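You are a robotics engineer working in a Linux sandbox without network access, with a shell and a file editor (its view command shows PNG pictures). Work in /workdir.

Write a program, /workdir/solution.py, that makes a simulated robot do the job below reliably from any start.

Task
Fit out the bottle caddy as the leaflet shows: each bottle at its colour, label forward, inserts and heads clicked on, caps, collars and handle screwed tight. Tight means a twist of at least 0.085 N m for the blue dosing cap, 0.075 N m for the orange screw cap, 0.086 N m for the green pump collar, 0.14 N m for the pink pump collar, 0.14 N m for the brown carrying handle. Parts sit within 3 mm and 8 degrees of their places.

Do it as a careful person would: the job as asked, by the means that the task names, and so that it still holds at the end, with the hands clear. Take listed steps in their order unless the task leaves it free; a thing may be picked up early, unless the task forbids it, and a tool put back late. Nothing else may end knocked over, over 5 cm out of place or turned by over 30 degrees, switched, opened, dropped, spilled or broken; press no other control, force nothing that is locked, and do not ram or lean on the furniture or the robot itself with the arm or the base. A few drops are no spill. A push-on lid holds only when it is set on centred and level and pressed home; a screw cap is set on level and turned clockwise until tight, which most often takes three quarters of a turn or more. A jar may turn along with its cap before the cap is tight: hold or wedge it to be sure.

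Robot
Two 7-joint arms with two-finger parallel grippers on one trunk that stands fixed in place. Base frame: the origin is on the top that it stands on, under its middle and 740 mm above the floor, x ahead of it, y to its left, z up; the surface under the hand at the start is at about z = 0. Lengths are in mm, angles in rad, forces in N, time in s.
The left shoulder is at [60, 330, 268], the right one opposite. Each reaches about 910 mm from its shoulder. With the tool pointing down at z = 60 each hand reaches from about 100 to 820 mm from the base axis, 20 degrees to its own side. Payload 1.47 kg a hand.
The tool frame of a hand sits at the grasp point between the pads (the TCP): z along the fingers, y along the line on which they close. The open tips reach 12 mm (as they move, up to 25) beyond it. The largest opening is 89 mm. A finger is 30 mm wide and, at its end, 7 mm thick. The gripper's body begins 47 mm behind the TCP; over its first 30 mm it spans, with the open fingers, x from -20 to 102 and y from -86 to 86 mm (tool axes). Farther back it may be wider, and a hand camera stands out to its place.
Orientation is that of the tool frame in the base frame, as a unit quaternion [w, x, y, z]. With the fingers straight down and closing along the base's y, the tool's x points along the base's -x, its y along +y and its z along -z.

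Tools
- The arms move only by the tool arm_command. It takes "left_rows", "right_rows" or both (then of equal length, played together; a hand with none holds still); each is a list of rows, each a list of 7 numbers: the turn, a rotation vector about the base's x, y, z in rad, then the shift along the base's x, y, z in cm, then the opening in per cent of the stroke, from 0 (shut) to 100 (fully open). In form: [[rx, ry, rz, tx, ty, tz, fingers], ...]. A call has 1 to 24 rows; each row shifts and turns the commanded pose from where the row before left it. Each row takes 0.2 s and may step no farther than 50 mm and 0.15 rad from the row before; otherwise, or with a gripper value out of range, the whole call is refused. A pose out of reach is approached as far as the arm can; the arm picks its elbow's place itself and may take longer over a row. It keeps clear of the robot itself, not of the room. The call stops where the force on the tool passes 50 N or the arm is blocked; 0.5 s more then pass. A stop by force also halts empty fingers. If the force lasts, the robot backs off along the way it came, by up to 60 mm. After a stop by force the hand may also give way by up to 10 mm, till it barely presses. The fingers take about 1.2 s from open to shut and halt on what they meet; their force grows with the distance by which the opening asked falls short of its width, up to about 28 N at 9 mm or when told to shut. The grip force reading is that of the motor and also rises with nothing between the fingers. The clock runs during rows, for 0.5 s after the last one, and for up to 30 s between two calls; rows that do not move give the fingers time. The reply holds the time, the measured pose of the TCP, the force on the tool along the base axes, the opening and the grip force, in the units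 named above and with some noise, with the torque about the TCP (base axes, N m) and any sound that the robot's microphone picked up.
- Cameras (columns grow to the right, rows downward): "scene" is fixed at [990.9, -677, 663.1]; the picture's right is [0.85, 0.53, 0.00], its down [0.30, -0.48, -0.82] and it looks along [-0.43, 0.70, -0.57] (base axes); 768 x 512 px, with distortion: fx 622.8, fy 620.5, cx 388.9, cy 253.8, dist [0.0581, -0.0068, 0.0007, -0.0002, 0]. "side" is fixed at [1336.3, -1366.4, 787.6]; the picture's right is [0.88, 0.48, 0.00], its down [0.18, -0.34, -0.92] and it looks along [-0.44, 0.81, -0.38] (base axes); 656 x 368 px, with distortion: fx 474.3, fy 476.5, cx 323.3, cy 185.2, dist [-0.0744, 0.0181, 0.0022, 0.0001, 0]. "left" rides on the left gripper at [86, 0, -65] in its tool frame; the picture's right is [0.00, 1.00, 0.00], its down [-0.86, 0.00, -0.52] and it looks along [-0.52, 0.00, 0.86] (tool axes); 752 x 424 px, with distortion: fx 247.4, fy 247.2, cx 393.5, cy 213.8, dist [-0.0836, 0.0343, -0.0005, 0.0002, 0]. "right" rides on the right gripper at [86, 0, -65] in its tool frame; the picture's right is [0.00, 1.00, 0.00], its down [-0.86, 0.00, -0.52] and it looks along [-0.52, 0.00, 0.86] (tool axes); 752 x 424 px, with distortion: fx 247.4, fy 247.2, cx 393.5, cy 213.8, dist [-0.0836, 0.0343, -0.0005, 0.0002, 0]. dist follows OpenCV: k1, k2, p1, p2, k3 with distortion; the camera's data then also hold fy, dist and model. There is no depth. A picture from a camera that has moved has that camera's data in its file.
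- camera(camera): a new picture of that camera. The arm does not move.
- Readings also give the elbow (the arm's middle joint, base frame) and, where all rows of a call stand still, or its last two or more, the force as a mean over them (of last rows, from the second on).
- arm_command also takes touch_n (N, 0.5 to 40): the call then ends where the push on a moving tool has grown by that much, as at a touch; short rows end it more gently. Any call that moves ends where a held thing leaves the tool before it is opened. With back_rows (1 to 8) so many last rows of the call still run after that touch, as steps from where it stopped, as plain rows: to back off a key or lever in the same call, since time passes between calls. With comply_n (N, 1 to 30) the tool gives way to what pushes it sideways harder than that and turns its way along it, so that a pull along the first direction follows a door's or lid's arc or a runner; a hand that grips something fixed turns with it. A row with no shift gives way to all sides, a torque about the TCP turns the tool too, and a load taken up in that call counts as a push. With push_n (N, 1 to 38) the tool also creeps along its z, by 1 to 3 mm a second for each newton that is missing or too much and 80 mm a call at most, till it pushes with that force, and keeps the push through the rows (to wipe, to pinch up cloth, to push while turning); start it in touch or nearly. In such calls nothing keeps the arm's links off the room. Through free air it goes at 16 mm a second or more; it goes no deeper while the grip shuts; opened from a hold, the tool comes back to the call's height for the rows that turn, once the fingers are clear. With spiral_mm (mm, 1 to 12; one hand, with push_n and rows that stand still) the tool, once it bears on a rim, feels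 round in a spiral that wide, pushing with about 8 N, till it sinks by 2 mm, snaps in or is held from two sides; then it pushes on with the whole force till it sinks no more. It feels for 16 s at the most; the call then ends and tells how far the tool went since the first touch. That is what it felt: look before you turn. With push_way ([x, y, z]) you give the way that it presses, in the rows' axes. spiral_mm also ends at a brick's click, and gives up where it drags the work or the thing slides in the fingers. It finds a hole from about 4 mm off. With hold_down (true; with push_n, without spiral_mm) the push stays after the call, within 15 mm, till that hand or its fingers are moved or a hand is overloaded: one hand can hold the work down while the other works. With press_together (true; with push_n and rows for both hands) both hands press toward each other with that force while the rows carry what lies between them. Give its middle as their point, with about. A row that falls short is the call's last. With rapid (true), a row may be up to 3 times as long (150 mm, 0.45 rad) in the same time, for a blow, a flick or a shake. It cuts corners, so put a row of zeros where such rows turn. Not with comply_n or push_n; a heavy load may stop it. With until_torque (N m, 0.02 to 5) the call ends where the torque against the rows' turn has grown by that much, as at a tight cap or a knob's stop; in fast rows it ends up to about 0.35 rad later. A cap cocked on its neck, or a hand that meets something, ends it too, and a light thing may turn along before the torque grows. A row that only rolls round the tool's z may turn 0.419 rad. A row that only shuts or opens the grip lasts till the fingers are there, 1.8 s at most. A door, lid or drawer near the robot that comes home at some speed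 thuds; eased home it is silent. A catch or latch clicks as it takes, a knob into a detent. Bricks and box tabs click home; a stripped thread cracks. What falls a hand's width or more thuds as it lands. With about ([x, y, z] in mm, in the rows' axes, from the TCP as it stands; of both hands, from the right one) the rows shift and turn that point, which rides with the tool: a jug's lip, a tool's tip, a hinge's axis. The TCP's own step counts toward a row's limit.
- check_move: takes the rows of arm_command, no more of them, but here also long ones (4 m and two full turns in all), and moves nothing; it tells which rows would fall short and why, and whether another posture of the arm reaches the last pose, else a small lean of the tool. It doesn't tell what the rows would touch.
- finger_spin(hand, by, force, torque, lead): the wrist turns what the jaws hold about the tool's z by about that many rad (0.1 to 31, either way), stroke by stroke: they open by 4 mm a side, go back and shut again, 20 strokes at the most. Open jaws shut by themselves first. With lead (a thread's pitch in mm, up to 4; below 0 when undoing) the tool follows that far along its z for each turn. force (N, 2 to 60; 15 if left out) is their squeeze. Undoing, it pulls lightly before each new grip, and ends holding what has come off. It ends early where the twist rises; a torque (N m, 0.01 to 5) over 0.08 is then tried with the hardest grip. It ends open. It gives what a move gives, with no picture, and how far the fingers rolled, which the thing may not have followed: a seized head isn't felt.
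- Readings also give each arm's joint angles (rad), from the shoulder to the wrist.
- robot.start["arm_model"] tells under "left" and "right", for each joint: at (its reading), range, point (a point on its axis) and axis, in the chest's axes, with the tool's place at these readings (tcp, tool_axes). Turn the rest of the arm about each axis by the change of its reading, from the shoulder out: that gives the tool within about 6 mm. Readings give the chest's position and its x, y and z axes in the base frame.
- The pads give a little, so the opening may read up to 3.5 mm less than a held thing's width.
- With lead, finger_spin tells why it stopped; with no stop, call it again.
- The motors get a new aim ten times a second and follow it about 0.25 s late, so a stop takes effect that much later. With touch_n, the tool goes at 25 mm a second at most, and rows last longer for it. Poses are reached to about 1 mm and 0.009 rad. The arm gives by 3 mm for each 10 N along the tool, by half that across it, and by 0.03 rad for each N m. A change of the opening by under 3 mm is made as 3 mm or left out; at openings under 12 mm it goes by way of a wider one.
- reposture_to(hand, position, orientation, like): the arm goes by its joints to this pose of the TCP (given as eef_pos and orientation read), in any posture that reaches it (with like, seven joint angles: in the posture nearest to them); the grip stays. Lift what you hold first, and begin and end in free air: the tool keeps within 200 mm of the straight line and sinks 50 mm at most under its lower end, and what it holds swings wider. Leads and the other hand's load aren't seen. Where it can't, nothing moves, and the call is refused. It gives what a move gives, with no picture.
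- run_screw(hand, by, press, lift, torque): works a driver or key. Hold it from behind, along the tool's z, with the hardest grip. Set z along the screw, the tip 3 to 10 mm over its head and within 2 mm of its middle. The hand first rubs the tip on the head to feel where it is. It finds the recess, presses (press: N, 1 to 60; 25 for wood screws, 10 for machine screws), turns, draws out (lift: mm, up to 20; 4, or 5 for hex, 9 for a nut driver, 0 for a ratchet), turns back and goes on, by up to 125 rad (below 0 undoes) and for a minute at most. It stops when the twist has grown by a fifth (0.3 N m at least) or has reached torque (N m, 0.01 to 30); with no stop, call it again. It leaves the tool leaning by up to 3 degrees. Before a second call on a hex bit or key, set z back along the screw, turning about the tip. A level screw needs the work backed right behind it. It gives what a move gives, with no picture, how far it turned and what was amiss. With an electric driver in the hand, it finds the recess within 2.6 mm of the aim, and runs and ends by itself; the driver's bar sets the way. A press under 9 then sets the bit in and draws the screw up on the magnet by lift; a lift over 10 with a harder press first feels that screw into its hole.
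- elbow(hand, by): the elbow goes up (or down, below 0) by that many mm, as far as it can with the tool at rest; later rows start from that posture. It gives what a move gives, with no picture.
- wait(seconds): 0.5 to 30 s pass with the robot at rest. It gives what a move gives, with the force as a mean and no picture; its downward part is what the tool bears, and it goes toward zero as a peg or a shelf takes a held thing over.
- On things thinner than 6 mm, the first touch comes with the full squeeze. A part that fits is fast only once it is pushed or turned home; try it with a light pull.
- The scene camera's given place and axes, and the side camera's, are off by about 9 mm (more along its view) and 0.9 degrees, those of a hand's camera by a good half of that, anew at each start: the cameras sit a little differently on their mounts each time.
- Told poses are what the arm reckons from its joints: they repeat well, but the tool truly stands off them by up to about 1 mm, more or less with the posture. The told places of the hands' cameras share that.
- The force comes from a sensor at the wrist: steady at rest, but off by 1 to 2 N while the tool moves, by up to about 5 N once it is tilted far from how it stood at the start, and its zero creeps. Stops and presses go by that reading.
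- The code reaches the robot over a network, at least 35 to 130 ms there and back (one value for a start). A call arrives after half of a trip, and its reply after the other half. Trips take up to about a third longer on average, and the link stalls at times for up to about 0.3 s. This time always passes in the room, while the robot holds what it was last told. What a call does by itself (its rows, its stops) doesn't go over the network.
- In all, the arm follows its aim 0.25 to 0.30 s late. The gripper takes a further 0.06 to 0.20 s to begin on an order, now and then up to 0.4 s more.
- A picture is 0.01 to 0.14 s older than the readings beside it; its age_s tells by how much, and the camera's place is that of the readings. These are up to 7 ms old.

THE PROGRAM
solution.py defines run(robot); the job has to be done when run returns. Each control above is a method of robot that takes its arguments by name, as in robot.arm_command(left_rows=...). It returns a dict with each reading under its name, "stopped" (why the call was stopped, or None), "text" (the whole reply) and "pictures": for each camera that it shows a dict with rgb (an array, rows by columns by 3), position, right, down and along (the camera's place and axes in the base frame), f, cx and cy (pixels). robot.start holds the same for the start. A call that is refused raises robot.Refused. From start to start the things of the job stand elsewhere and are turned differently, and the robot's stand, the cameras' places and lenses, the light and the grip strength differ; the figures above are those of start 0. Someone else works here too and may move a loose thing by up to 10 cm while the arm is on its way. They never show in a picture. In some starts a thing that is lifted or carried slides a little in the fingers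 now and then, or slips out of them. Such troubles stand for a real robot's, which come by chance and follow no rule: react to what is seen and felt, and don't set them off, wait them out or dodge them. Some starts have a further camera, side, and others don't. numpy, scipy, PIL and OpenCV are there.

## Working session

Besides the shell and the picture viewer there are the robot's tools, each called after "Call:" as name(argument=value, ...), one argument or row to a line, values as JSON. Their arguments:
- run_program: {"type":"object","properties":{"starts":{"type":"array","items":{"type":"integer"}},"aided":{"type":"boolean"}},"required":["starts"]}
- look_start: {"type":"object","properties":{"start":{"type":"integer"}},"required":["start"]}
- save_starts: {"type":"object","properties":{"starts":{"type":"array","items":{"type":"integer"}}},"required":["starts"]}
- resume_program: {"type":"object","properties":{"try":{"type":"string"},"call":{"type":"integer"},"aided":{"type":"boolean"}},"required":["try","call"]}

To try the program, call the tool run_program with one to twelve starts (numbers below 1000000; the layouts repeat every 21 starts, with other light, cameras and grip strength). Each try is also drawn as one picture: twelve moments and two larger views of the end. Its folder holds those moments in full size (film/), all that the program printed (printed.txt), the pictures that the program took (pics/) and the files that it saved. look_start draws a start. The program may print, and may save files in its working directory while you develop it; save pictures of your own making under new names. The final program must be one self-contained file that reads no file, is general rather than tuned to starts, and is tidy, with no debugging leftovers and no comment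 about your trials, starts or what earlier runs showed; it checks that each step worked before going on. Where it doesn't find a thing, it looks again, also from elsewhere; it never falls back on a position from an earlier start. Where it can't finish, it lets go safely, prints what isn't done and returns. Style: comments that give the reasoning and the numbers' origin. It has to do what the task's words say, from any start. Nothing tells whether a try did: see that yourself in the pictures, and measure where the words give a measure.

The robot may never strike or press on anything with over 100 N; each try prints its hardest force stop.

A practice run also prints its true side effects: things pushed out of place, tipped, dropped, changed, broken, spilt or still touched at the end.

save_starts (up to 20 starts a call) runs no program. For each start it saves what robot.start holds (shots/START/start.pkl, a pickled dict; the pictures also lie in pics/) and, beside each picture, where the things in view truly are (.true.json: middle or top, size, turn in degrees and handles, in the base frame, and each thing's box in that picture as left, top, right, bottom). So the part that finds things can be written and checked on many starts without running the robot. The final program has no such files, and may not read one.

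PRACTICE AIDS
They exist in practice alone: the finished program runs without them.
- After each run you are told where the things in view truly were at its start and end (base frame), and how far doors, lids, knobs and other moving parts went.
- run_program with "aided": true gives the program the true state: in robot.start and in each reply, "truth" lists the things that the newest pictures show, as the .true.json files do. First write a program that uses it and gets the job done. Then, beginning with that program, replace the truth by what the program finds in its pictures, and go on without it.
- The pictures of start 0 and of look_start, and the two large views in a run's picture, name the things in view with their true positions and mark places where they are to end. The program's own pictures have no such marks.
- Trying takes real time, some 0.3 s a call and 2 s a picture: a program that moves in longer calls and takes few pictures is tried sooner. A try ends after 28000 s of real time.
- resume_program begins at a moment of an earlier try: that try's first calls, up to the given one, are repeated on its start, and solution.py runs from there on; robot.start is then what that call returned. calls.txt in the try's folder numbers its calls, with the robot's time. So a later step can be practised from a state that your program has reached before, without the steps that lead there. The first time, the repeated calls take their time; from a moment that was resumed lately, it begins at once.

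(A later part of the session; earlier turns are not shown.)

```bash
cd /workdir; sed -n 420,900p solution.py
```

```text
            if seen.any():
                cv2.fillConvexPoly(mask, cv2.convexHull(pixels[seen].astype(np.int32)), 0)
        return cv2.erode(mask, np.ones((9, 9), np.uint8))

    def cast(self, points, things):
        """Depth and colour of what is met first on the way to each point: thing, gripper or load."""
        eye = self.pose.p
        rays = (points - eye) / np.linalg.norm(points - eye, axis=1, keepdims=True)
        depth, colour = np.full(len(points), np.inf), np.full(len(points), -1)
        for thing in {self.gripper, self.load, *things} - {None}:
            reach, shade = thing.shape.cast(thing.pose.inverse()(eye), rays @ thing.pose.R)
            depth, colour = np.minimum(depth, reach), np.where(reach < depth, shade, colour)
        return depth, colour

    def profiles(self, points, along, across, reach):
        """Colours across edges, every half pixel; with the offsets in pixels and the pixels per mm."""
        pixels = self.project(points)[0]
        normal = (self.project(points + 0.1 * along)[0] - pixels) @ [[0, 1], [-1, 0]]
        normal /= np.linalg.norm(normal, axis=1, keepdims=True) + 1e-12
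        scale = ((self.project(points + 0.1 * across)[0] - pixels) * normal).sum(axis=1) * 10
        normal, scale = normal * np.sign(scale)[:, None], np.abs(scale)
        steps = 2 * int(np.clip(reach * np.median(scale), 2, 25)) + 4
        offsets = np.arange(-steps, steps + 1) / 2
        return self.colours(pixels[:, None] + offsets[:, None] * normal[:, None]), offsets[4:-4], scale


def best_edges(colours, gate, offsets, spread):
    """For each profile the offset of the best edge, near ones preferred, and its clarity (0 to 1).
    The lens blurs light, not the stored values, so edges are placed with the gamma undone."""
    step, rise = (np.linalg.norm(values[:, 6:-2] - values[:, 2:-6], axis=2) for values in (colours, colours ** 2.2))
    step /= 0.5 + np.linalg.norm(colours[:, 4:-4], axis=2)
    peaks = np.zeros(rise.shape)
    peaks[:, 1:-1] = gate[:, 1:-1] * (rise[:, 1:-1] >= rise[:, :-2]) * (rise[:, 1:-1] > rise[:, 2:])
    merit = peaks * np.sqrt(step) * np.exp(-0.5 * (offsets / spread[:, None]) ** 2)
    rows, best = np.arange(len(rise)), np.clip(merit.argmax(axis=1), 1, len(offsets) - 2)
    before, peak, after = (rise[rows, best + k] for k in (-1, 0, 1))
    fine = np.clip(0.25 * (after - before) / np.maximum(2 * peak - before - after, 1e-6), -0.25, 0.25)
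    return offsets[best] + fine, peaks[rows, best] * smoothstep(step[rows, best], 0.03, 0.12)


class Edges:
    """A thing's edges as one view should show them, and how far off (mm) the picture has them."""

    def __init__(self, view, thing, others, reach):
        pose, table = thing.pose, thing.shape.edges
        sight = table[:, :3] - pose.inverse()(view.pose.p)
        faces = table[:, 6:9], table[:, 9:12]
        front = [(normal * sight).sum(axis=1) < 0 for normal in faces]
        outline = front[0] != front[1]
        keep = outline | (front[0] & ((faces[0] * faces[1]).sum(axis=1) < 0.5))    # or a sharp crease
        keep[keep] = view.project(pose(table[keep, :3]))[1]
        table, sight, outline = table[keep], sight[keep], outline[keep]
        across = np.cross(table[:, 3:6], sight)
        seen_length = table[:, 12] * np.linalg.norm(across, axis=1) / np.linalg.norm(sight, axis=1)
        across /= np.linalg.norm(across, axis=1, keepdims=True) + 1e-12
        across *= np.where((across * (table[:, 6:9] + table[:, 9:12])).sum(axis=1) < 0, -1, 1)[:, None]
        points, across, colour = pose(table[:, :3]), across @ pose.R.T, table[:, 13].astype(int)
        # An edge counts where nothing hides it and its inner side shows its own colour.
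        depth, shade = (values.reshape(3, -1) for values in view.cast(
            np.vstack([points + gap * across for gap in (0.2, -0.3, 1.2)]), [thing, *others]))
        distance = np.linalg.norm(sight, axis=1)
        keep = (depth[0] > distance - 1.2) & (shade[1] == colour) & (depth[2] > distance - 8)
        self.points, self.across, self.local = points[keep], across[keep], table[keep]
        self.points += self.across * self.local[:, 14:]
        self.offset = self.clarity = self.weight = self.error = np.zeros(0)
        if not keep.any():
            return
        colour, outline, beyond = colour[keep], outline[keep], shade[2, keep]
        colours, offsets, scale = view.profiles(self.points, self.local[:, 3:6] @ pose.R.T, self.across, reach)
        own = np.take_along_axis(families(colours), colour[:, None, None], axis=2)[..., 0]
        # Inside an edge the colour must be the piece's own. Outside it should be another, unless the
        # thing goes on there; an opening must be darker than its rim.
        distinct = outline & (beyond != colour) & (colour != HOLE)
        gate = own[:, :-8] * np.where((distinct & (colour < WHITE))[:, None], 1 - 0.85 * own[:, 8:], 1.0)
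        gate *= np.where((colour == HOLE)[:, None], (colours[:, 6:-2] - colours[:, 2:-6]).sum(axis=2) > 0, 1.0)
        found, self.clarity = best_edges(colours, gate, offsets, np.maximum(0.7 * reach * scale, 1.2))
        self.offset = found / scale
        self.error = np.hypot(0.35 / scale, 0.15)     # a third of a pixel, and the model's own error
        self.weight = seen_length[keep] * np.where(distinct | (colour == HOLE), 1.0, 0.25)

    def weights(self, reach):
        """Least-squares weights. Neighbours share their errors, so 25 mm of edge count as one
        measurement and a whole view as 12 at most; offsets beyond the reach are outliers."""
        share = self.weight * self.clarity / max(25.0, self.weight.sum() / 12)
        return share / self.error ** 2 / (1 + (self.offset / np.maximum(0.6 * reach, 1.5 * self.error)) ** 2) ** 2


def slopes(points, across, about):
    """How a shift and a turn about a point move edge points across their edges."""
    return np.hstack([across, np.cross(points - about, across)])


def fit(thing, views, others, leeway, reaches=(8, 6, 4, 3, 2, 1.5, 1), axes=np.eye(3), pivot=None):
    """Moves the thing so that its edges meet those in the views. leeway is how far it may be off:
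    three shifts and three turns along the given axes, about a pivot in it (else its middle).
    Returns its agreement with the views."""
    frame = np.kron(np.eye(2), axes)
    prior = frame @ np.diag(1 / np.square(leeway)) @ frame.T
    start, pivot = thing.pose, thing.shape.middle if pivot is None else pivot
    for reach in reaches:
        moved = np.r_[thing.pose(pivot) - start(pivot), rotvec(thing.pose.R @ start.R.T)]
        matrix, pull = prior.copy(), -prior @ moved
        for view in views:
            edges = Edges(view, thing, others, reach)
            J = slopes(edges.points, edges.across, thing.pose(pivot))
            weighted = J.T * edges.weights(reach)
            matrix, pull = matrix + weighted @ J, pull + weighted @ edges.offset
        change = np.linalg.solve(matrix, pull)
        thing.pose = thing.pose.turned(change[3:], thing.pose(pivot)).shifted(change[:3])
    return agreement(thing, views, others)


def tally(thing, views, others):
    """How much of the thing's edges the pictures show within about a millimetre, and how much
    they should show; the sharper a view, the more it counts."""
    found = expected = 0.0
    for view in views:
        edges = Edges(view, thing, others, 1.5)
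        weight = edges.weight / edges.error
        found += (weight * edges.clarity * np.exp(-0.5 * edges.offset ** 2 / (0.5 + edges.error ** 2))).sum()
        expected += weight.sum()
    return found, expected


def agreement(thing, views, others):
    """The share of the thing's visible edges that are found. For a thing that is hardly in view
    it stays at FOUND: that is neither proof nor disproof."""
    found, expected = tally(thing, views, others)
    return (found + 16 * FOUND) / (expected + 16)


def support(thing, views, others):
    """Like agreement, but it grows with each edge that the thing's pose accounts for."""
    found, expected = tally(thing, views, others)
    return found - FOUND * expected


class Evidence:
    """For each cell of a box, how far the views agree that a colour family shows in its direction.

    Inside a thing all views agree, around it only some, so its shape stands out."""

    CELL = 4.0

    def __init__(self, views, low, high):
        self.low = np.array(low, float)
        self.size = np.ceil((np.array(high) - self.low) / self.CELL).astype(int)
        self.fits = np.zeros((PRINT + 1, *self.size), np.float32)
        total = np.full(self.size, 0.15, np.float32)     # what few or far views show counts less
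        layer = np.indices((*self.size[:2], 1)).reshape(3, -1).T * self.CELL + self.low
        for view in views:
            fits, free = view.families(), view.unhidden()
            for k in range(self.size[2]):
                points = layer + k * self.CELL * Z
                pixels, seen = view.project(points)
                columns, rows = np.where(seen[:, None], pixels + 0.5, 0).astype(int).T
                weight = seen * free[rows, columns] / (0.5 + ((points - view.pose.p) ** 2).sum(axis=1) / 300 ** 2)
                self.fits[..., k] += (fits[rows, columns].T * weight).reshape(-1, *self.size[:2])
                total[..., k] += weight.reshape(self.size[:2])
        self.fits /= total
        self.fits **= 2

    def cells(self, points):
        return np.clip(np.rint((points - self.low) / self.CELL).astype(int), 0, self.size - 1)

    def explain(self, thing):
        """Wipes out what a thing that has been found accounts for."""
        cells = self.cells(thing.pose(thing.shape.lattice(3, margin=5)))
        self.fits[:GREY, cells[:, 0], cells[:, 1], cells[:, 2]] = 0

    def rectangle(self, shape, colour, foot, yaws):
        """The pose of a box that stands at a known height: where the level of its top has the
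        colour just inside its border and not just outside."""
        plan = self.fits[colour, :, :, self.cells(Z * (foot + shape.pieces[0].corners[:, 2].max() - 2))[2]]
        span = math.ceil(shape.radius / self.CELL) + 3
        grid = (np.indices((2 * span + 1, 2 * span + 1, 1)).reshape(3, -1).T - [span, span, 0]) * self.CELL
        found = []
        for yaw in yaws:
            outside = (np.abs(grid @ turn(Z * yaw)) - shape.high)[:, :2].max(axis=1)
            kernel = (-outside * np.exp(-(outside / 7) ** 2)).reshape(2 * span + 1, -1).astype(np.float32)
            scores = cv2.filter2D(plan, -1, kernel, borderType=cv2.BORDER_REPLICATE)
            cell = np.unravel_index(scores.argmax(), scores.shape)
            found.append((scores.max(), yaw, *(np.array(cell) * self.CELL + self.low[:2])))
        _, yaw, x, y = max(found)
        return Pose(turn(Z * yaw), [x, y, foot])

    def leaflets(self, limit):
        """Likely poses of the leaflet, with its foot behind that x: lines along its border, none outside."""
        def border(gap):
            return np.array([(gap, y, 2) for y in np.linspace(-210, 210, 25)] + [
                (-up / math.sqrt(3), side * (210 + gap), up + 2) for side in (-1, 1) for up in np.linspace(0, 120, 13)])

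        origins = np.array(list(itertools.product(np.arange(220, limit, 4), np.arange(-200, 200, 4), [0])))
        found = []
        for yaw in np.arange(-0.3, 0.3, 0.015):
            on, outside = (self.fits[PRINT][tuple(self.cells(origins[:, None] + border(gap) @ turn(Z * yaw).T).T)]
                           for gap in (0, 12))
            scores = (np.sqrt(on) - np.sqrt(outside)).mean(axis=0)
            found.append((scores.max(), yaw, scores.argmax()))
        return [Pose(turn(Z * yaw), origins[best]) for _, yaw, best in sorted(found)[-4:]]

    def candidates(self, shape, attitudes, board, raised, count):
        """The best distinct poses of a shape that rests on the board or the table, or is raised
        above them by so much at the most."""
        inside, around = shape.lattice(2), shape.lattice(3, margin=9)
        around = around[shape.distance(around) > 4]
        inside, around = (points[np.random.default_rng(0).permutation(len(points))[:200]] for points in (inside, around))
        colours = np.array([piece.colour for piece in shape.solids])[
            np.argmin([piece.distance(inside) for piece in shape.solids], axis=0)]
        main = np.bincount(colours).argmax()
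        anchor = inside[np.argmin(shape.distance(inside) + 1e3 * (colours != main))]
        seeds = np.argwhere(self.fits[main] > 0.12) * self.CELL + self.low
        lowest_floor, highest_floor = (BOARD_TOP * board.covers(seeds, way * shape.radius) for way in (-1, 1))
        found = []
        for R in attitudes:
            lowest = (shape.corners @ R.T)[:, 2].min()
            origins = seeds - R @ anchor
            origins = origins[(origins[:, 2] + lowest > lowest_floor - 2.5) & (origins[:, 2] + lowest < highest_floor + raised + 2.5)]
            if len(origins):
                above = around[(around @ R.T)[:, 2] > lowest + 2]
                a, b = (np.moveaxis(self.cells(origins[:, None] + points @ R.T), -1, 0) for points in (inside, above))
                scores = self.fits[colours, a[0], a[1], a[2]].mean(axis=1) - self.fits[main, b[0], b[1], b[2]].mean(axis=1)
                for _ in range(3):
                    best = origins[scores.argmax()]
                    found.append((scores.max(), Pose(R, best)))
                    scores[np.linalg.norm(origins - best, axis=1) < 25] = -1
        chosen, ends = [], [shape.middle * 0, shape.middle * 2]
        for score, pose in sorted(found, key=lambda pair: -pair[0]):
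            if len(chosen) < count and all(np.abs(pose(ends) - other(ends)).max() > 4 + 0.2 * shape.height for _, other in chosen):
                chosen.append((score, pose))
        return chosen


# Straight stretches of the open fingers' outline as a hand camera sees it, in the tool frame:
# (x, y beyond the pad's face, z from the tip) of both ends, and a direction away from the finger.
FINGER_OUTLINE = np.array([[[-15, 0.25, -36], [-15, 0.25, -4], [0, -1, 0]],
                           [[-11, 0, 0], [11, 0, 0], [0, -1, 0]],
                           [[15, 2.5, 0], [15, 5.5, 0], [0, 0, 1]],
                           [[15, 7.7, -2], [15, 7.7, -9], [0, 1, 0]],
                           [[15, 8.55, -15], [15, 8.55, -34], [0, 1, 0]]], float)


class Fingers:
    """The fingers' outline in a hand's pictures. The brightest value of each pixel over several
    views leaves the black fingers on a light ground."""

    def __init__(self, views):
        self.view = copy.copy(views[0])
        self.view.rgb, self.view.tool = np.max([view.rgb for view in views], axis=0), Pose()
        shares = np.linspace(0, 1, 6)[:, None]
        rows = np.array([[a + share * (b - a) + [0, STROKE / 2, tip_reach(STROKE)], unit(b - a), away]
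                         for a, b, away in FINGER_OUTLINE for share in shares])
        self.points, self.along, self.away = np.moveaxis(np.vstack([rows, rows * [1, -1, 1]]), 1, 0)

    @property
    def across(self):
        across = np.cross(self.along, self.points - self.view.pose.p)
        return across * (np.sign((across * self.away).sum(axis=1)) / np.linalg.norm(across, axis=1))[:, None]

    def rough_shift(self):
        """The shift of the camera, within 15 mm, that lays the outline best on the picture."""
        shifts = (np.indices((21, 21, 21)).reshape(3, -1).T - 10) * 1.5
        outside, inside = (self.view.colours(self.view.project(self.points + way * self.across - shifts[:, None])[0]).sum(axis=2)
                           for way in (1, -1))
        return shifts[((outside - inside) / (outside + inside + 0.1)).mean(axis=1).argmax()]

    def measure(self, reach):
        """Offsets (mm) of the outline in the picture, and their weights."""
        colours, offsets, scale = self.view.profiles(self.points, self.along, self.across, reach)
        dark_inside = smoothstep(-colours[:, :-8].mean(axis=2), -0.45, -0.3)
        found, clarity = best_edges(colours, dark_inside, offsets, reach * scale)
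        return found / scale, clarity / 6 / 0.1 ** 2 / (1 + (found / scale / (0.4 * reach)) ** 2) ** 2


def balance_white(hand, views):
    """Most of what a camera sees of the table and the board is grey."""
    ground = np.indices((20, 40, 1)).reshape(3, -1).T * 20.0 + [300, -400, 4]
    hand.balance = np.ones(3)
    colours = np.vstack([view.colours(pixels[seen]) for view in views for pixels, seen in [view.project(ground)]])
    hand.balance = np.median(colours.mean(axis=1, keepdims=True) / (colours + 1e-3), axis=0)


def calibrate(views, things, reaches):
    """Fits the cameras' mounts to the fingers, and together with them the things, which lie flat
    at known heights. A mount is told to within about 6 mm and half a degree."""
    hands = list({view.hand.name: view.hand for view in views}.values())
    fingers = [Fingers([view for view in views if view.hand is hand]) for hand in hands]
    for hand, outline in zip(hands, fingers):
        if hand.mount is NOMINAL_MOUNT:
            hand.mount = NOMINAL_MOUNT.shifted(outline.rough_shift())
    for reach in reaches:
        prior = 1 / np.square([*[6, 6, 6, 0.008, 0.008, 0.008] * len(hands), *[30, 30, 1e-3, 1e-5, 1e-5, 0.3] * len(things)])
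        matrix, pull = np.diag(prior), np.zeros(len(prior))

        def add(J, weights, offsets, *blocks):
            columns = np.concatenate([np.arange(6) + 6 * k for k in blocks])
            matrix[np.ix_(columns, columns)] += J.T * weights @ J
            pull[columns] += J.T * weights @ offsets

        for h, (hand, outline) in enumerate(zip(hands, fingers)):
            told = np.r_[NOMINAL_MOUNT.p - hand.mount.p, rotvec(NOMINAL_MOUNT.R @ hand.mount.R.T)]
            pull[6 * h:6 * h + 6] += prior[:6] * told
            offsets, weights = outline.measure(min(reach, 2))
            add(-slopes(outline.points, outline.across, hand.mount.p), weights, offsets, h)
            for view, (t, thing) in itertools.product(views, enumerate(things)):
                if view.hand is hand:
                    edges = Edges(view, thing, [other for other in things if other is not thing], reach)
                    J = np.hstack([-slopes(view.tool.inverse()(edges.points), edges.across @ view.tool.R, hand.mount.p),
                                   slopes(edges.points, edges.across, thing.middle)])
                    add(J, edges.weights(reach), edges.offset, h, len(hands) + t)
        changes = np.linalg.solve(matrix, pull).reshape(-1, 6)
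        for hand, change in zip(hands, changes):
            hand.mount = hand.mount.turned(change[3:]).shifted(change[:3])
        for thing, change in zip(things, changes[len(hands):]):
            thing.pose = thing.pose.turned(change[3:], thing.middle).shifted(change[:3])


# For each kind of part: how high on it the finger tips go in a grip from above, and the stretch of
# it that is gripped from the side. Then three heights of its foot over the board, which follow from
# the parts' sizes: where it would catch on its seat's rim, below which it has entered, and home.
Kind = collections.namedtuple("Kind", "tips waist rim entered home")
KINDS = {"bottle": Kind(52, (40, 70), CADDY_TOP, 30, POCKET_FLOOR),
         "insert": Kind(11.5, (0, 10), NECK_TOP, 104, 100),
         "cap": Kind(8, (2, 27), 110, 104, 95.3),
         "pump": Kind(91.5, (88, 90), 44, 39, 20.5),
         "collar": Kind(3, (1, 17), 110.5, 105.5, 95),
         "head": Kind(3, (1, 17), 130.5, 131.5, 122),
         "handle": Kind(128, (70, 110), STUD_TOP, 47.8, 37)}
# The twists (N m) that the task calls tight.
TIGHT = {"blue cap": 0.085, "orange cap": 0.075, "green collar": 0.086, "pink collar": 0.14, "brown handle": 0.14}


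class Part(Thing):
    """A loose part. lying lists the tilts at which it may rest, in degrees."""

    def __init__(self, name, shape, colour, lying):
        super().__init__(name, shape)
        self.kind, self.colour, self.lying = name.split()[-1], colour, lying
        self.sizes = KINDS[self.kind]
        self.has_front = self.kind in ("bottle", "head")
        self.squat = bool(shape.height < 35)
        self.lift = {"pump": 150, "bottle": 130, "handle": 110}.get(self.kind, 70)     # from its seat to clear air
        self.last_place = None      # where it was last seen or held
        self.clicked = False        # whether it has been heard to snap home

    def refit(self, views, others, standing=True, reaches=(6, 4, 3, 2, 1.5, 1)):
        """Fits it from where it is thought to be, and returns its agreement. What is nearly upright
        rests flat on its foot or flange; only the handle may lean on its peg."""
        flat_foot = standing and self.kind != "handle" and self.pose.tilt < 0.14
        if flat_foot:
            self.pose = self.pose.turned(rotvec(swing(self.pose.axis, Z)), self.middle)
        lean = 0.002 if flat_foot else 0.1
        return fit(self, views, others, [5, 5, 1.5 if standing else 4, lean, lean, 0.2 if self.has_front else 0.002], reaches)

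    def lose(self):
        """Forgets its pose, and returns the trouble that this is."""
        self.last_place, self.pose = self.middle, None
        return Trouble(f"the {self.name} is not where it was")

    def colour_share(self, views, others):
        """How much of it shows its own colour in the near views; a part in its place gives 0.8 or more."""
        points = self.pose(self.shape.lattice(4))
        shown = [0.7] * 12      # a part that is hardly in view stays where it was
        for view in best_views(views, self.middle, 4):
            pixels, inside = view.project(points)
            depth, colour = view.cast(points, [self])
            inside &= depth < np.minimum(400, view.cast(points, others)[0])
            inside[inside] = view.unhidden()[tuple(pixels[inside, ::-1].astype(int).T)]
            if inside.any():
                colours = view.colours(pixels[inside])
                glare = smoothstep(colours.max(axis=1), 0.7, 0.85)
                shown += list(np.maximum(glare, families(colours)[np.arange(len(colours)), colour[inside]]))
        return np.mean(shown)

    def seems_gone(self, views, others):
        return self.colour_share(views, others) < 0.55

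    def is_vouched_for(self, score, views, others):
        """Whether a fit with that agreement counts. Shaded sides fade into the board, so half as many
        edges will do where the part's colour fills its outline. White is too common for that."""
        return score >= FOUND or (score > FOUND / 2 and self.kind != "pump" and self.colour_share(views, others) > 0.9)

    def attitudes(self, tilt):
        """Its attitudes at one tilt, so closely spaced that no point is over 4 mm from one of them."""
        if tilt % 180 == 0:
            sides = np.arange(0, PI / 2, PI / 12) if self.kind == "bottle" else [0.0]
        else:
            sides = np.linspace(0, 2 * PI, math.ceil(PI * self.shape.radius / 4), endpoint=False)
        return [turn(Z * side) @ turn(Y * math.radians(tilt)) for side in sides]

    def search(self, evidence, views, board, others, guesses=()):
        """Fits the guesses and the best candidates to the pictures, keeps the best of them and
        tells how well that fits. What has been lost may rest at any tilt, and on the caddy too."""
        lost = self.pose is None and self.last_place is not None
        tilts = {0, *self.lying, *range(30, (181 if self.squat else 91) * lost, 30)}
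        raised = CADDY_TOP if lost else 6 * (self.kind == "pump")
        # A label or nozzle may face anywhere, so the body is found first.
        body = Thing(self.name, Shape(*self.shape.pieces[:-1]) if self.has_front else self.shape)
        candidates = [candidate for tilt in tilts for candidate in evidence.candidates(body.shape, self.attitudes(tilt), board, raised, 3)]
        best = max((score for score, _ in candidates), default=0)
        results = []
        for body.pose in [*guesses, *(pose for score, pose in candidates if score > 0.75 * best)]:
            near = best_views(views, body.middle, 8)
            fit(body, near, others, [6, 6, 3, 0.2, 0.2, 0.2], (8, 6, 4, 3))
            fit(body, near, others, [3, 3, 3, 0.2, 0.2, 0.2], (3, 2, 1.5, 1))
            results.append((support(body, near, others), body.pose))
        if not results:
            return 0.0
        found = max(results, key=lambda result: result[0])[1]
        # A squat part has much the same outline from both ends, and a bottle at all turns.
        near, ends = best_views(views, found(body.shape.middle), 8), []
        variants = [found.turned(PI * found.R[:, 0], found(body.shape.middle))] * self.squat
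        for body.pose in [found, *variants, *[found.spun(PI / 6), found.spun(-PI / 6)] * (self.kind == "bottle")]:
            fit(body, near, others, [3, 3, 3, 0.2, 0.2, 0.2], (4, 3, 2))
            self.pose = body.pose
            self.find_front(near, others)
            score = fit(self, near, others, [3, 3, 3, 0.2, 0.2, 0.2], (3, 2, 1.5, 1))
            ends.append((support(self, near, others) * (1 + 0.1 * self.pose.axis[2]), score, self.pose))
        _, score, self.pose = max(ends, key=lambda end: end[0])
        return score

    def find_front(self, views, others, trust=0.0):
        """Turns a bottle or a head about its axis so that the pictures show its label's or nozzle's
        colour and edges. Its present turn gets the trust as a head start; tells if it has lost."""
        if not self.has_front:
            return False
        piece = self.shape.pieces[-1]
        mark = Thing("mark", self.shape.with_edges(piece.edges))
        inner = piece.corners.mean(axis=0) + 0.6 * (piece.corners - piece.corners.mean(axis=0))
        angles = np.linspace(0, 2 * PI, 4 if self.kind == "bottle" else 48, endpoint=False)
        scores = trust * (angles == 0)
        for k, angle in enumerate(angles):
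            mark.pose = self.pose.spun(angle)
            scores[k] += support(mark, views, others) / 100
            for view in views:
                pixels, inside = view.project(mark.pose(inner))
                inside &= view.cast(mark.pose(inner), [mark, *others])[1] == piece.colour
                fits = families(view.colours(pixels))
                # Each point counts for or against, so a side that no view shows wins if no other does.
                scores[k] += (fits[:, piece.colour] * (1 - fits[:, self.colour]) - 0.4)[inside].sum() / len(inner)
        self.pose = self.pose.spun(angles[scores.argmax()])
        return scores.argmax() > 0


def best_views(views, point, count):
    """The nearest views that have the point in the picture."""
    seeing = [view for view in views if view.project(point)[1]]
    return sorted(seeing, key=lambda view: norm(view.pose.p - point))[:count]


def make_parts():
    """All parts, the large ones first: each one found is ruled out for those that follow."""
    small = (30, 60, 90)
    return {part.name: part for part in [
        Part("blue bottle", bottle_shape(BLUE, 25), BLUE, [90]),
        Part("green bottle", bottle_shape(GREEN, 17), GREEN, [90]),
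        Part("orange bottle", bottle_shape(WARM, 20), WARM, [90]),
        Part("pink bottle", bottle_shape(PINK, 29), PINK, [90]),
        Part("brown handle", HANDLE, WARM, [85]),
        Part("blue cap", cap_shape(BLUE, 36.7, 31), BLUE, [90]),
        Part("orange cap", cap_shape(WARM, 31.7, 28), WARM, [90]),
        Part("pink collar", collar_shape(PINK, 40.8), PINK, small),
        Part("green collar", collar_shape(GREEN, 28.8), GREEN, small),
        Part("pink pump", pump_shape(PINK, 29), PINK, [80]),
        Part("green pump", pump_shape(GREEN, 17), GREEN, [85]),
        Part("pink head", head_shape(PINK, 26, 12), PINK, small),
        Part("green head", head_shape(GREEN, 16, 3), GREEN, small),
        Part("blue insert", insert_shape(BLUE, 25, 21, 15.6, 13.5, 10), BLUE, small),
        Part("orange insert", insert_shape(WARM, 20, 18, 11.4, 9, 4), WARM, small)]}


# ---------------------------------------------------------------------------------------------
# Arms
# ---------------------------------------------------------------------------------------------

STROKE = 88.7            # the opening that reads at 100 per cent
EMPTY = 1.2              # less reads only with nothing in the fingers; the thinnest thing, a dip tube, reads 3
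ROW_MM, ROW_RAD = 45.0, 0.14    # just under what a row may step
# Lowest and highest joint angles used. Joint 1: below 0.2 the shoulder's housing swings forward
# to where the leaflet stands. Joint 4: short of a stretched arm. Joint 6: short of the straight
# wrist, where it would flip. Joint 7 ends at 3.05, and there the arm would swing its elbow instead.
```

```bash
cd /workdir; sed -n 900,1370p solution.py
```

```text
# wrist, where it would flip. Joint 7 ends at 3.05, and there the arm would swing its elbow instead.
SAFE_JOINTS = np.array([[0.2, -1.3, -2.9, 0.4, -2.4, 0.0, -2.9],
                        [2.8, 1.2, 2.9, 3.1, 2.4, 2.8, 2.9]])
# The table stands in a corner: the arm would meet the back wall with its elbow at x = -120, the
# left wall (y = 630) with it at y = 510, and the shelf on the right 60 mm farther out than that.
ELBOW_LOW, ELBOW_HIGH, WALL = np.array([-95, -530]), np.array([1000, 470]), 600.0
PARKING = np.array([410, 450, 280])     # where the left hand waits, beyond the board's end; the right one opposite
SPARE = 0.15             # what plans keep off those bounds, which leaves room for corrections
LEAST_ROOM = 4.0         # the least clearance between the gripper and other things
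CRUISE = 205.0           # a height of the TCP at which the tips pass over the standing handle
# The camera's told place and axes (right, down, along) in the tool frame.
NOMINAL_MOUNT = Pose(np.column_stack([Y, unit([-0.856, 0, -0.517]), unit([-0.517, 0, 0.856])]),
                     [86.3, 0, -65.0])
BALL = Rotation.random(400, random_state=0).apply(Z)      # points all over a ball of radius 1


def tip_reach(opening):
    """How far the tips stand beyond the TCP: they swing on 55 mm links, from 12 to 25 mm."""
    return math.sqrt(55.0 ** 2 - (opening / 2 - 8.9) ** 2) - 30.0


class Link:
    """Passes calls to the robot and keeps the newest readings."""

    def __init__(self, robot):
        self.robot = robot
        self.readings = dict(robot.start)

    def call(self, name, **arguments):
        try:
            reply = getattr(self.robot, name)(**arguments)
        except self.robot.Refused as refusal:
            raise Refusal(f"{name} was refused: {refusal}") from refusal
        self.readings.update(reply)
        return reply


class Kinematics:
    """One arm's joints as told in arm_model, to judge reach and to place the wrist."""

    def __init__(self, start, name):
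        model = start["arm_model"][name]
        chest = Pose(np.array(start["chest axes"]).T, start["chest position"])
        self.at = np.array(model["at"])
        self.points = chest(model["point"])
        self.axes = np.array(model["axis"]) @ chest.R.T
        self.axes /= np.linalg.norm(self.axes, axis=1, keepdims=True)
        self.tool = chest @ Pose(turn(rotvec(np.array(model["tool_axes"]).T)), model["tcp"])

    def forward(self, joints):
        """The tool's pose, and each joint's point and axis."""
        turns = turn(self.axes * (joints - self.at)[:, None])
        chain, points, axes = Pose(), [], []
        for point, axis, R in zip(self.points, self.axes, turns):
            points.append(chain.R @ point + chain.p)
            axes.append(chain.R @ axis)
            chain = chain @ Pose(R, point - R @ point)
        return chain @ self.tool, np.array(points), np.array(axes)

    def margin(self, joints, elbow=None):
        """How far the arm is from its nearest bound; 100 mm of the elbow count as a radian."""
        elbow = (self.forward(joints)[1][3] if elbow is None else elbow)[:2]
        return np.r_[joints - SAFE_JOINTS[0], SAFE_JOINTS[1] - joints, (elbow - ELBOW_LOW) / 100, (ELBOW_HIGH - elbow) / 100].min()

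    def solve(self, goal, joints, spare=0.0, free=np.ones(7)):
        """The joints that reach the goal with the least travel, which is how the arm itself
        chooses. None unless they stay within their safe ranges with that much to spare."""
        joints = np.array(joints, float)
        for _ in range(20):
            tool, points, axes = self.forward(joints)
            error = np.r_[(goal.p - tool.p) / 300, rotvec(goal.R @ tool.R.T)]
            if norm(error) < 4e-3:
                return joints if self.margin(joints, points[3]) > spare else None
            jacobian = np.vstack([np.cross(axes, tool.p - points).T / 300, axes.T]) * free
            step = jacobian.T @ np.linalg.solve(jacobian @ jacobian.T + 1e-4 * np.eye(6), error)
            joints += step * min(1.0, 0.4 / max(np.abs(step).max(), 1e-9))
        return None

    def trace(self, poses, joints, spare=0.0):
        """The joints along a path, as far as it can be followed safely and without a joint whirling."""
        track, spare = [joints], min(spare, self.margin(joints) - 0.02)
        for pose in poses:
            joints = self.solve(pose, track[-1], spare)
            if joints is None or np.abs(joints - track[-1]).max() > 0.45:
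                break
            track.append(joints)
        return track[1:]


class Hand:
    """One arm with its gripper and camera."""

    def __init__(self, link, name):
        self.link, self.name = link, name
        self.side = 1 if name == "left" else -1
        self.arm = Kinematics(link.robot.start, name)
        self.shoulder = self.arm.points[0]
        self.mount = NOMINAL_MOUNT     # until it is calibrated
        self.balance = np.ones(3)      # the camera's white balance
        self.offset = Pose()           # pose by the camera's data less pose as read
        self.asked = STROKE            # opening last asked for
        self.load, self.hold = None, None    # the part in the fingers, and its pose in the tool frame if known
        self.load_seen = None          # its shape as the camera saw it right after gripping
        self.load_width = 0.0          # the opening that read then
        self.span = 0.0                # what the fingers must open to, to pass the part
        self.parking, self.parked = Pose(pointing_down(0), PARKING * [1, self.side, 1]), False
        self.note_offset(link.robot.start["pictures"][name])
        self.aim = self.pose           # the commanded pose, which rows go on from

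    # Readings

    def reading(self, what):
        return np.array(self.link.readings[f"{self.name}_{what}"], float)

    @property
    def read_pose(self):
        w, x, y, z = self.reading("orientation")
        return Pose(Rotation.from_quat([x, y, z, w]).as_matrix(), self.reading("eef_pos"))

    @property
    def pose(self):
        read = self.read_pose
        return Pose(self.offset.R @ read.R, read.p + self.offset.p)

    @property
    def opening(self):
        return float(self.reading("opening"))

    @property
    def force(self):
        return self.reading("force")

    @property
    def joints(self):
        return self.reading("joint angles")

    @property
    def twist(self):
        """The torque with which something resists a clockwise turn, seen from above."""
        return float(self.reading("torque")[2])

    def note_offset(self, picture):
        """Readings and camera data differ by a steady half millimetre; the camera's frame is used."""
        axes = np.column_stack([picture["right"], picture["down"], picture["along"]])
        tool = Pose(turn(rotvec(axes)), picture["position"]) @ NOMINAL_MOUNT.inverse()
        read = self.read_pose
        self.offset = Pose(tool.R @ read.R.T, tool.p - read.p)
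        return tool

    def look(self):
        self.rest(1)     # a picture may be 0.14 s old, and the arm comes to rest late
        picture = self.link.call("camera", camera=self.name)["pictures"][self.name]
        return View(picture, self, self.note_offset(picture))

    # Paths

    def roll(self, pose):
        """The camera's side, measured from straight away from the shoulder: about joint 7's angle."""
        upright = swing(pose.axis, -Z) @ pose.R
        return wrap(heading(upright[:, 0]) - heading(pose.p - self.shoulder))

    def line(self, start, goal, step=ROW_MM, start_roll=None):
        """Poses from start to goal, rolling the way that stays within the wrist's range."""
        first = self.roll(start)
        if start_roll is not None:
            first = start_roll + wrap(first - start_roll)
        last = self.roll(goal)
        if abs(wrap(last - first)) < 0.3:
            last = first + wrap(last - first)
        leans = [rotvec(swing(-Z, pose.axis)) for pose in (start, goal)]
        count = max(1, math.ceil(norm(goal.p - start.p) / step),
                    math.ceil(angle_between(start.R[:, 0], goal.R[:, 0]) / ROW_RAD))
        while True:
            poses = []
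            for share in np.arange(1, count + 1) / count:
                p = start.p + share * (goal.p - start.p)
                side = first + share * (last - first) + heading(p - self.shoulder)
                poses.append(Pose(turn(leans[0] + share * (leans[1] - leans[0])) @ pointing_down(side), p))
            worst = max(norm(rotvec(b.R @ a.R.T)) for a, b in zip([start] + poses, poses))
            if worst <= ROW_RAD + 1e-6:
                return poses
            count = max(count + 1, math.ceil(count * worst / ROW_RAD))

    def path(self, goals, step=ROW_MM):
        poses, roll = [self.aim], self.side * self.joints[6]
        for goal in goals:
            poses += self.line(poses[-1], goal, step, roll)
            roll = self.roll(goal)
        return poses[1:]

    def postures(self, pose, spare=SPARE, rise=0.0):
        """Elbow-up joint angles for a pose from which the tool can go up by that much, for a few
        turns of the shoulder, the least twisted first."""
        inward = -self.side * heading(pose.p - self.shoulder)
        upward = [pose.shifted(Z * z) for z in np.linspace(0, rise, 2 + int(rise / 40))[1:]]
        for first in max(inward, 0.6) + np.array([0, 0.3, -0.2, 0.6, 0.9]):
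            seed = [first, 0.1, inward - first, 1.8, 0.0, 1.1, self.side * self.roll(pose)]
            joints = self.arm.solve(pose, seed, spare, free=np.arange(7) > 0)
            if joints is not None and len(self.arm.trace(upward, joints, spare)) == len(upward):
                yield joints

    def spares_other_arm(self, pose):
        """Whether fingers and wrist (250 mm up the tool) keep off the other shoulder and the waiting hand."""
        return all(norm(flat(point - other * [1, -1, 1])) > gap for point in (pose.p, pose(-250 * Z))
                   for other, gap in ((self.shoulder, 140), (self.parking.p, 170)))

    def reaches(self, pose, terrain, rise=0.0):
        """Whether the arm can be at the pose, with the forearm (55 mm in radius) clear, and go up
        from there by that much. Failing takes long, so it is remembered for all poses close by."""
        key = (self.name, *np.rint(pose.p / 20), *np.rint(pose.R.ravel() * 10), round(rise / 40))
        if key not in terrain.unreachable and norm(pose.p - self.shoulder) < 910 and self.spares_other_arm(pose):
            for joints in self.postures(pose, SPARE, rise):
                points = self.arm.forward(joints)[1]
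                forearm = np.linspace(points[3], points[5], 8)[:, None] + 55 * np.array([X, -X, Y, -Y, -Z])
                if terrain.rise(forearm.reshape(-1, 3), 10) < 0:
                    return True
        terrain.unreachable.add(key)
        return False

    def cleared(self, pose, terrain):
        """The pose drawn off the wall, and raised until hand and load are 20 mm clear of everything."""
        pose = pose.shifted(Y * min(0.0, WALL - pose(self.cloud())[:, 1].max()))
        return pose.shifted(Z * max(0.0, terrain.rise(pose(self.cloud()), 20)))

    def vantage(self, pose, terrain):
        """The pose, raised clear of the things and, if need be, drawn toward the middle of the
        arm's range (450 mm from the shoulder); or None."""
        radial = flat(pose.p - self.shoulder)
        for shift in range(0, 200, 30):
            drawn = self.cleared(pose.shifted(unit(radial) * math.copysign(shift, 450 - norm(radial))), terrain)
            if self.reaches(drawn, terrain, 100):
                return drawn
        return None

    def effort(self, pose):
        """Ranks poses: it is easiest with the wrist (250 mm up the tool) 430 mm from the shoulder,
        rolled to the middle of its range, and not straightened by fingers that point outward."""
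        reach = flat(pose(-250 * Z) - self.shoulder)
        return ((norm(reach) - 430) / 110) ** 2 + (self.roll(pose) / 1.8) ** 2 + 10 * max(0.0, unit(reach) @ pose.axis) ** 2

    def cloud(self):
        """Points all over the gripper and its load, in the tool frame. A load that has slipped may
        stand out by its whole length in any direction."""
        points = gripper_points(round(max(self.asked, self.opening)))
        if self.load is None:
            return points
        if self.hold is None:
            return np.vstack([points, BALL * self.load.shape.height + Z * 15])
        return np.vstack([points, self.hold(self.load.shape.points)])

    def route(self, goal, terrain):
        """Poses from above the tool to above the goal: one arch, 20 mm clear of all that is known.
        A load is kept that low so that it cannot fall far; an empty hand passes over everything."""
        poses = [self.aim, *self.path([goal], 30)]
        radial = [flat(pose.p - self.shoulder) for pose in poses]      # it swings round the shoulder
        poses = [self.cleared(pose.shifted(unit(way) * radius - way), terrain) for pose, way, radius in
                 zip(poses, radial, np.linspace(norm(radial[0]), norm(radial[-1]), len(poses)))]
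        heights = np.array([pose.p[2] for pose in poses])
        if self.load is None and norm(flat(goal.p - self.aim.p)) > 150:
            heights[2:-2] = np.maximum(heights[2:-2], CRUISE)
        heights[1:-1] = ndimage.maximum_filter1d(heights, 3)[1:-1]     # the arm cuts corners by a row
        heights = np.minimum(np.maximum.accumulate(heights), np.maximum.accumulate(heights[::-1])[::-1])
        return [pose.at_height(height) for pose, height in zip(poses, heights)]

    # Motion

    def play(self, poses, **options):
        """Runs through the poses, one a row. Tells whether a touch or twist that was asked for in
        the options has ended the run; anything else that ends it is trouble."""
        self.parked = False
        for first in range(0, len(poses), 24):
            # The robot rounds each row's shift to 0.1 mm, so the remainders are carried over.
            batch = [Pose(pose.R, self.aim.p + np.round(pose.p - self.aim.p, 1)) for pose in poses[first:first + 24]]
            rows = [[*rotvec(b.R @ a.R.T), *((b.p - a.p) / 10), min(100.0, self.asked / STROKE * 100)]
                    for a, b in zip([self.aim] + batch, batch)]
            reply = self.link.call("arm_command", **options,
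                                   **{f"{self.name}_rows": [[float(v) for v in row] for row in rows]})
            problem = reply["stopped"] or ("out of reach" if "out of reach" in reply["text"] else None)
            self.aim = self.pose if problem else batch[-1]
            self.check_load(reply)
            if problem and not (options and "asked" in problem):
                raise Trouble(f"the {self.name} arm stopped: {problem}")
            if problem:
                return True
        return False

    def check_load(self, reply):
        """A load that lets the fingers close further has slipped: out of them, or to some other place in them."""
        if self.hold is not None and (self.opening < max(EMPTY, self.load_width - 5) or "left the tool" in str(reply["stopped"])):
            self.hold = None
            raise Trouble(f"the {self.load.name} has slipped")

    def move(self, *goals, step=ROW_MM):
        """A move through free air."""
        self.play(self.path(goals, step))
        # The tool sticks within half a millimetre of its aim, either way, so averaging the
        # readings finds the aim again after a stop has left it uncertain.
        pose, goal = self.pose, self.aim
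        short = norm(pose.p - goal.p) > 4 or norm(rotvec(pose.R @ goal.R.T)) > 0.04
        share = 1.0 if short else 0.25
        self.aim = goal.turned(share * rotvec(pose.R @ goal.R.T)).shifted(share * (pose.p - goal.p))
        if short:
            raise Trouble(f"the {self.name} arm fell short of its aim")

    def feel(self, goal, force, step):
        """Goes toward the goal until the push has grown by that force, and tells whether it has.
        The arm stops a row late, and each millimetre more presses with 2 N."""
        return self.play(self.path([goal], step), touch_n=force)

    def approach(self, goal):
        """A move among things, which ends if anything is met."""
        if self.feel(goal, 6, 15):
            raise Trouble(f"the {self.name} hand has met something on its way")

    def rest(self, rows=3):
        self.play([self.aim] * rows)

    def grip(self, opening):
        self.asked = float(np.clip(opening, 0.0, STROKE))
        self.play([self.aim])

    def reposture(self, pose, joints):
        """Goes to the pose by the joints, in the posture nearest to these."""
        told = Pose(self.offset.R.T @ pose.R, pose.p - self.offset.p)
        x, y, z, w = Rotation.from_matrix(told.R).as_quat().tolist()
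        reply = self.link.call("reposture_to", hand=self.name, position=told.p.tolist(),
                               orientation=[w, x, y, z], like=joints.tolist())
        self.aim = self.pose
        self.check_load(reply)
        if reply["stopped"]:
            raise Trouble(f"the {self.name} arm stopped: {reply['stopped']}")

    def can_follow(self, *goals, spare=-PI, twist=PI):
        """Whether rows can take the arm safely through the goals, and leave it with that much to
        spare and its upper arm twisted by no more than that."""
        poses = self.path(goals)
        track = self.arm.trace(poses, self.joints)
        return len(track) == len(poses) and self.arm.margin(track[-1]) > spare and abs(track[-1][2]) < twist

    def travel(self, goal, terrain, *onward):
        """Up, over and down to the goal, or to as near above it as is clear. If it can, the arm arrives
        untwisted, within its bounds, and so that it can go on as told and then 100 mm up again."""
        route = self.route(goal, terrain)
        if route[0].p[2] > self.aim.p[2] + 1:
            self.move(route[0], step=20)
        for attempt in range(10):
            last = [*route, *onward][-1]
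            rise = np.clip(CRUISE - last.p[2], 0, 100 * (attempt < 3))
            if self.can_follow(*route[1:], *onward, last.shifted(rise * Z),
                               spare=0 if attempt < 5 else -PI, twist=PI if attempt else 1.5):
                return self.move(*route[1:])
            with contextlib.suppress(Refusal):
                self.swing_to(route, onward, terrain, list(self.postures(last, 0.03, rise)), attempt)
            route = self.route(goal, terrain)
        raise Trouble(f"the {self.name} arm has no safe posture for a move")

    def swing_to(self, route, onward, terrain, postures, skip):
        """Left to itself the elbow drifts, and on this route a joint would leave its safe range. So
        the arm goes by its joints, from as far along as need be and high enough to be clear, to where
        it will end in one of the postures. It does not land exactly: skip passes over those tried."""
        least = min(-0.05, self.arm.margin(self.joints) - 0.02)
        for lift in (20, 60, 100, 150):
            raised = [pose.shifted(lift * Z) for pose in route]
            way_in = self.path(raised)
            way_out = [pose for a, b in itertools.pairwise([*onward[::-1], route[-1], raised[-1]]) for pose in self.line(a, b)]
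            ahead = self.arm.trace(way_in, self.joints, least)
            tracks = [self.arm.trace(way_out, joints) for joints in postures]
            tracks = sorted((track for track in tracks if len(track) == len(way_out)),
                            key=lambda track: -min(0.2, *map(self.arm.margin, track)))
            starts = range(math.ceil(lift / ROW_MM) - 1, len(ahead), 3) if tracks else ()
            for k in reversed(starts) if skip % 3 == 2 else starts:       # a long swing may be refused
                joints = tracks[skip % len(tracks)][-1]
                between = np.linspace(ahead[k], joints, 25)
                if all(self.arm.margin(state) > least and norm(self.cleared(tool, terrain).p - tool.p) < 5
                       for state in between for tool in self.arm.forward(state)[:1]):
                    self.move(*way_in[:k + 1])
                    return self.reposture(raised[-1], joints)

    def line_up(self, goal, point):
        """Comes down to the goal until a point of the tool is within 0.3 mm of its place there,
        sideways. The joints stick, so a correction only takes as part of a longer move."""
        for _ in range(4):
            self.play(self.path([goal.shifted(3 * Z)], 10) + [goal.shifted(z * Z) for z in (3, 2, 1, 0)])
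            error = flat(self.pose(point) - goal(point))
            if norm(error) < 0.3:
                break
            self.aim = self.aim.shifted(0.7 * error)

    def rolling(self, about, step, lead, terrain):
        """Up to a call's rows that turn the tool about an upright line and follow a thread's lead,
        as far as the wrist and the things around allow."""
        poses, joints = [], self.joints
        for angle in step * np.arange(1, 25):
            pose = self.aim.turned(Z * angle, about).shifted(Z * lead * angle / (2 * PI))
            joints = self.arm.solve(pose, joints)
            if (joints is None or self.side * joints[6] * np.sign(step) > SAFE_JOINTS[1, 6] - SPARE
                    or terrain.clearance(pose(self.cloud())) < LEAST_ROOM):
                break
            poses.append(pose)
        return poses


# ---------------------------------------------------------------------------------------------
# The table
# ---------------------------------------------------------------------------------------------

# Corners of the space that is searched: all that the hands reach, up to the handle's height.
SEARCHED = np.array([[190, -540, 2], [740, 540, 170]])


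class Terrain:
    """How high the things stand over each spot of the table, to keep clear of them."""

    CELL, LOW, SIZE = 2.0, np.array([-100, -900]), np.array([550, 900])
    MARGINS = (0, 2, 4, 6, 10, 14, 20)

    def __init__(self, board, things):
        self.board, self.unreachable = board, set()
        height = np.full(self.SIZE, -100, np.float32)
        for thing in things:
            for piece in thing.shape.solids:
                corners = self.cells(thing.pose(piece.corners))
                rows, columns = np.mgrid[tuple(slice(a, b + 1) for a, b in zip(corners.min(axis=0), corners.max(axis=0)))]
                foot = np.stack([rows, columns, 0 * rows], axis=-1) * self.CELL + [*self.LOW, 0]
                gap = 0.7 - thing.pose.inverse()(foot) @ piece.planes[:, :3].T - piece.planes[:, 3]
                slope = piece.planes[:, :3] @ thing.pose.R[2]
                level = gap / np.where(np.abs(slope) < 1e-6, 1e-6, slope)
                top, bottom = level[..., slope > -1e-6].min(axis=-1), level[..., slope <= -1e-6].max(axis=-1)
                height[rows, columns] = np.maximum(height[rows, columns], np.where(top > bottom, top - 0.7, -100))
        self.heights = np.array([cv2.dilate(height, cv2.getStructuringElement(cv2.MORPH_ELLIPSE, (margin + 1,) * 2))
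                                 for margin in self.MARGINS])

    def cells(self, points):
        return np.clip(np.rint((points[..., :2] - self.LOW) / self.CELL).astype(int), 0, self.SIZE - 1)

    def floor(self, points):
        return BOARD_TOP * self.board.covers(points, 2.0)

    def floor_gap(self, points):
        return (points[:, 2] - self.floor(points)).min()

    def clearance(self, points):
        """How near (up to 20 mm) the points come to any thing on their way straight up or down."""
        rows, columns = self.cells(points).T
        above = (points[:, 2] - self.heights[:, rows, columns]).min(axis=1)
        return min(20.0, WALL - points[:, 1].max(), np.hypot(self.MARGINS, np.maximum(above, 0)).min())

    def rise(self, points, margin):
        """How far the points must go up to be that far from everything, sideways and upward."""
        rows, columns = self.cells(points).T
        tops = np.maximum(self.heights[np.searchsorted(self.MARGINS, margin), rows, columns], BOARD_TOP)
        return (tops + margin - points[:, 2]).max()

    def free_spots(self, radius):
        """The two roomiest places on each quarter of the board, well inside its border, for a thing of that radius."""
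        distances, chosen = cv2.distanceTransform((self.heights[0] < 0).astype(np.uint8), cv2.DIST_L2, 5) * self.CELL, []
        for stretch in np.array_split(np.arange(-340, 341, 20), 4):
            spots = self.board.pose(list(itertools.product(range(-80, 81, 20), stretch, [BOARD_TOP])))
            room, count = distances[tuple(self.cells(spots).T)], len(chosen) + 2
            for k in np.argsort(-room):
                if (len(chosen) < count and room[k] > max(radius + 15, 0.6 * room.max())
                        and all(norm(spots[k] - spot) > 60 for spot in chosen)):
                    chosen.append(spots[k])
        return chosen


class World:
    """What is known of the things on the table. A part has no pose while it is held or lost."""

    def __init__(self):
        self.board, self.caddy = Thing("board", BOARD), Thing("caddy", CADDY)
```

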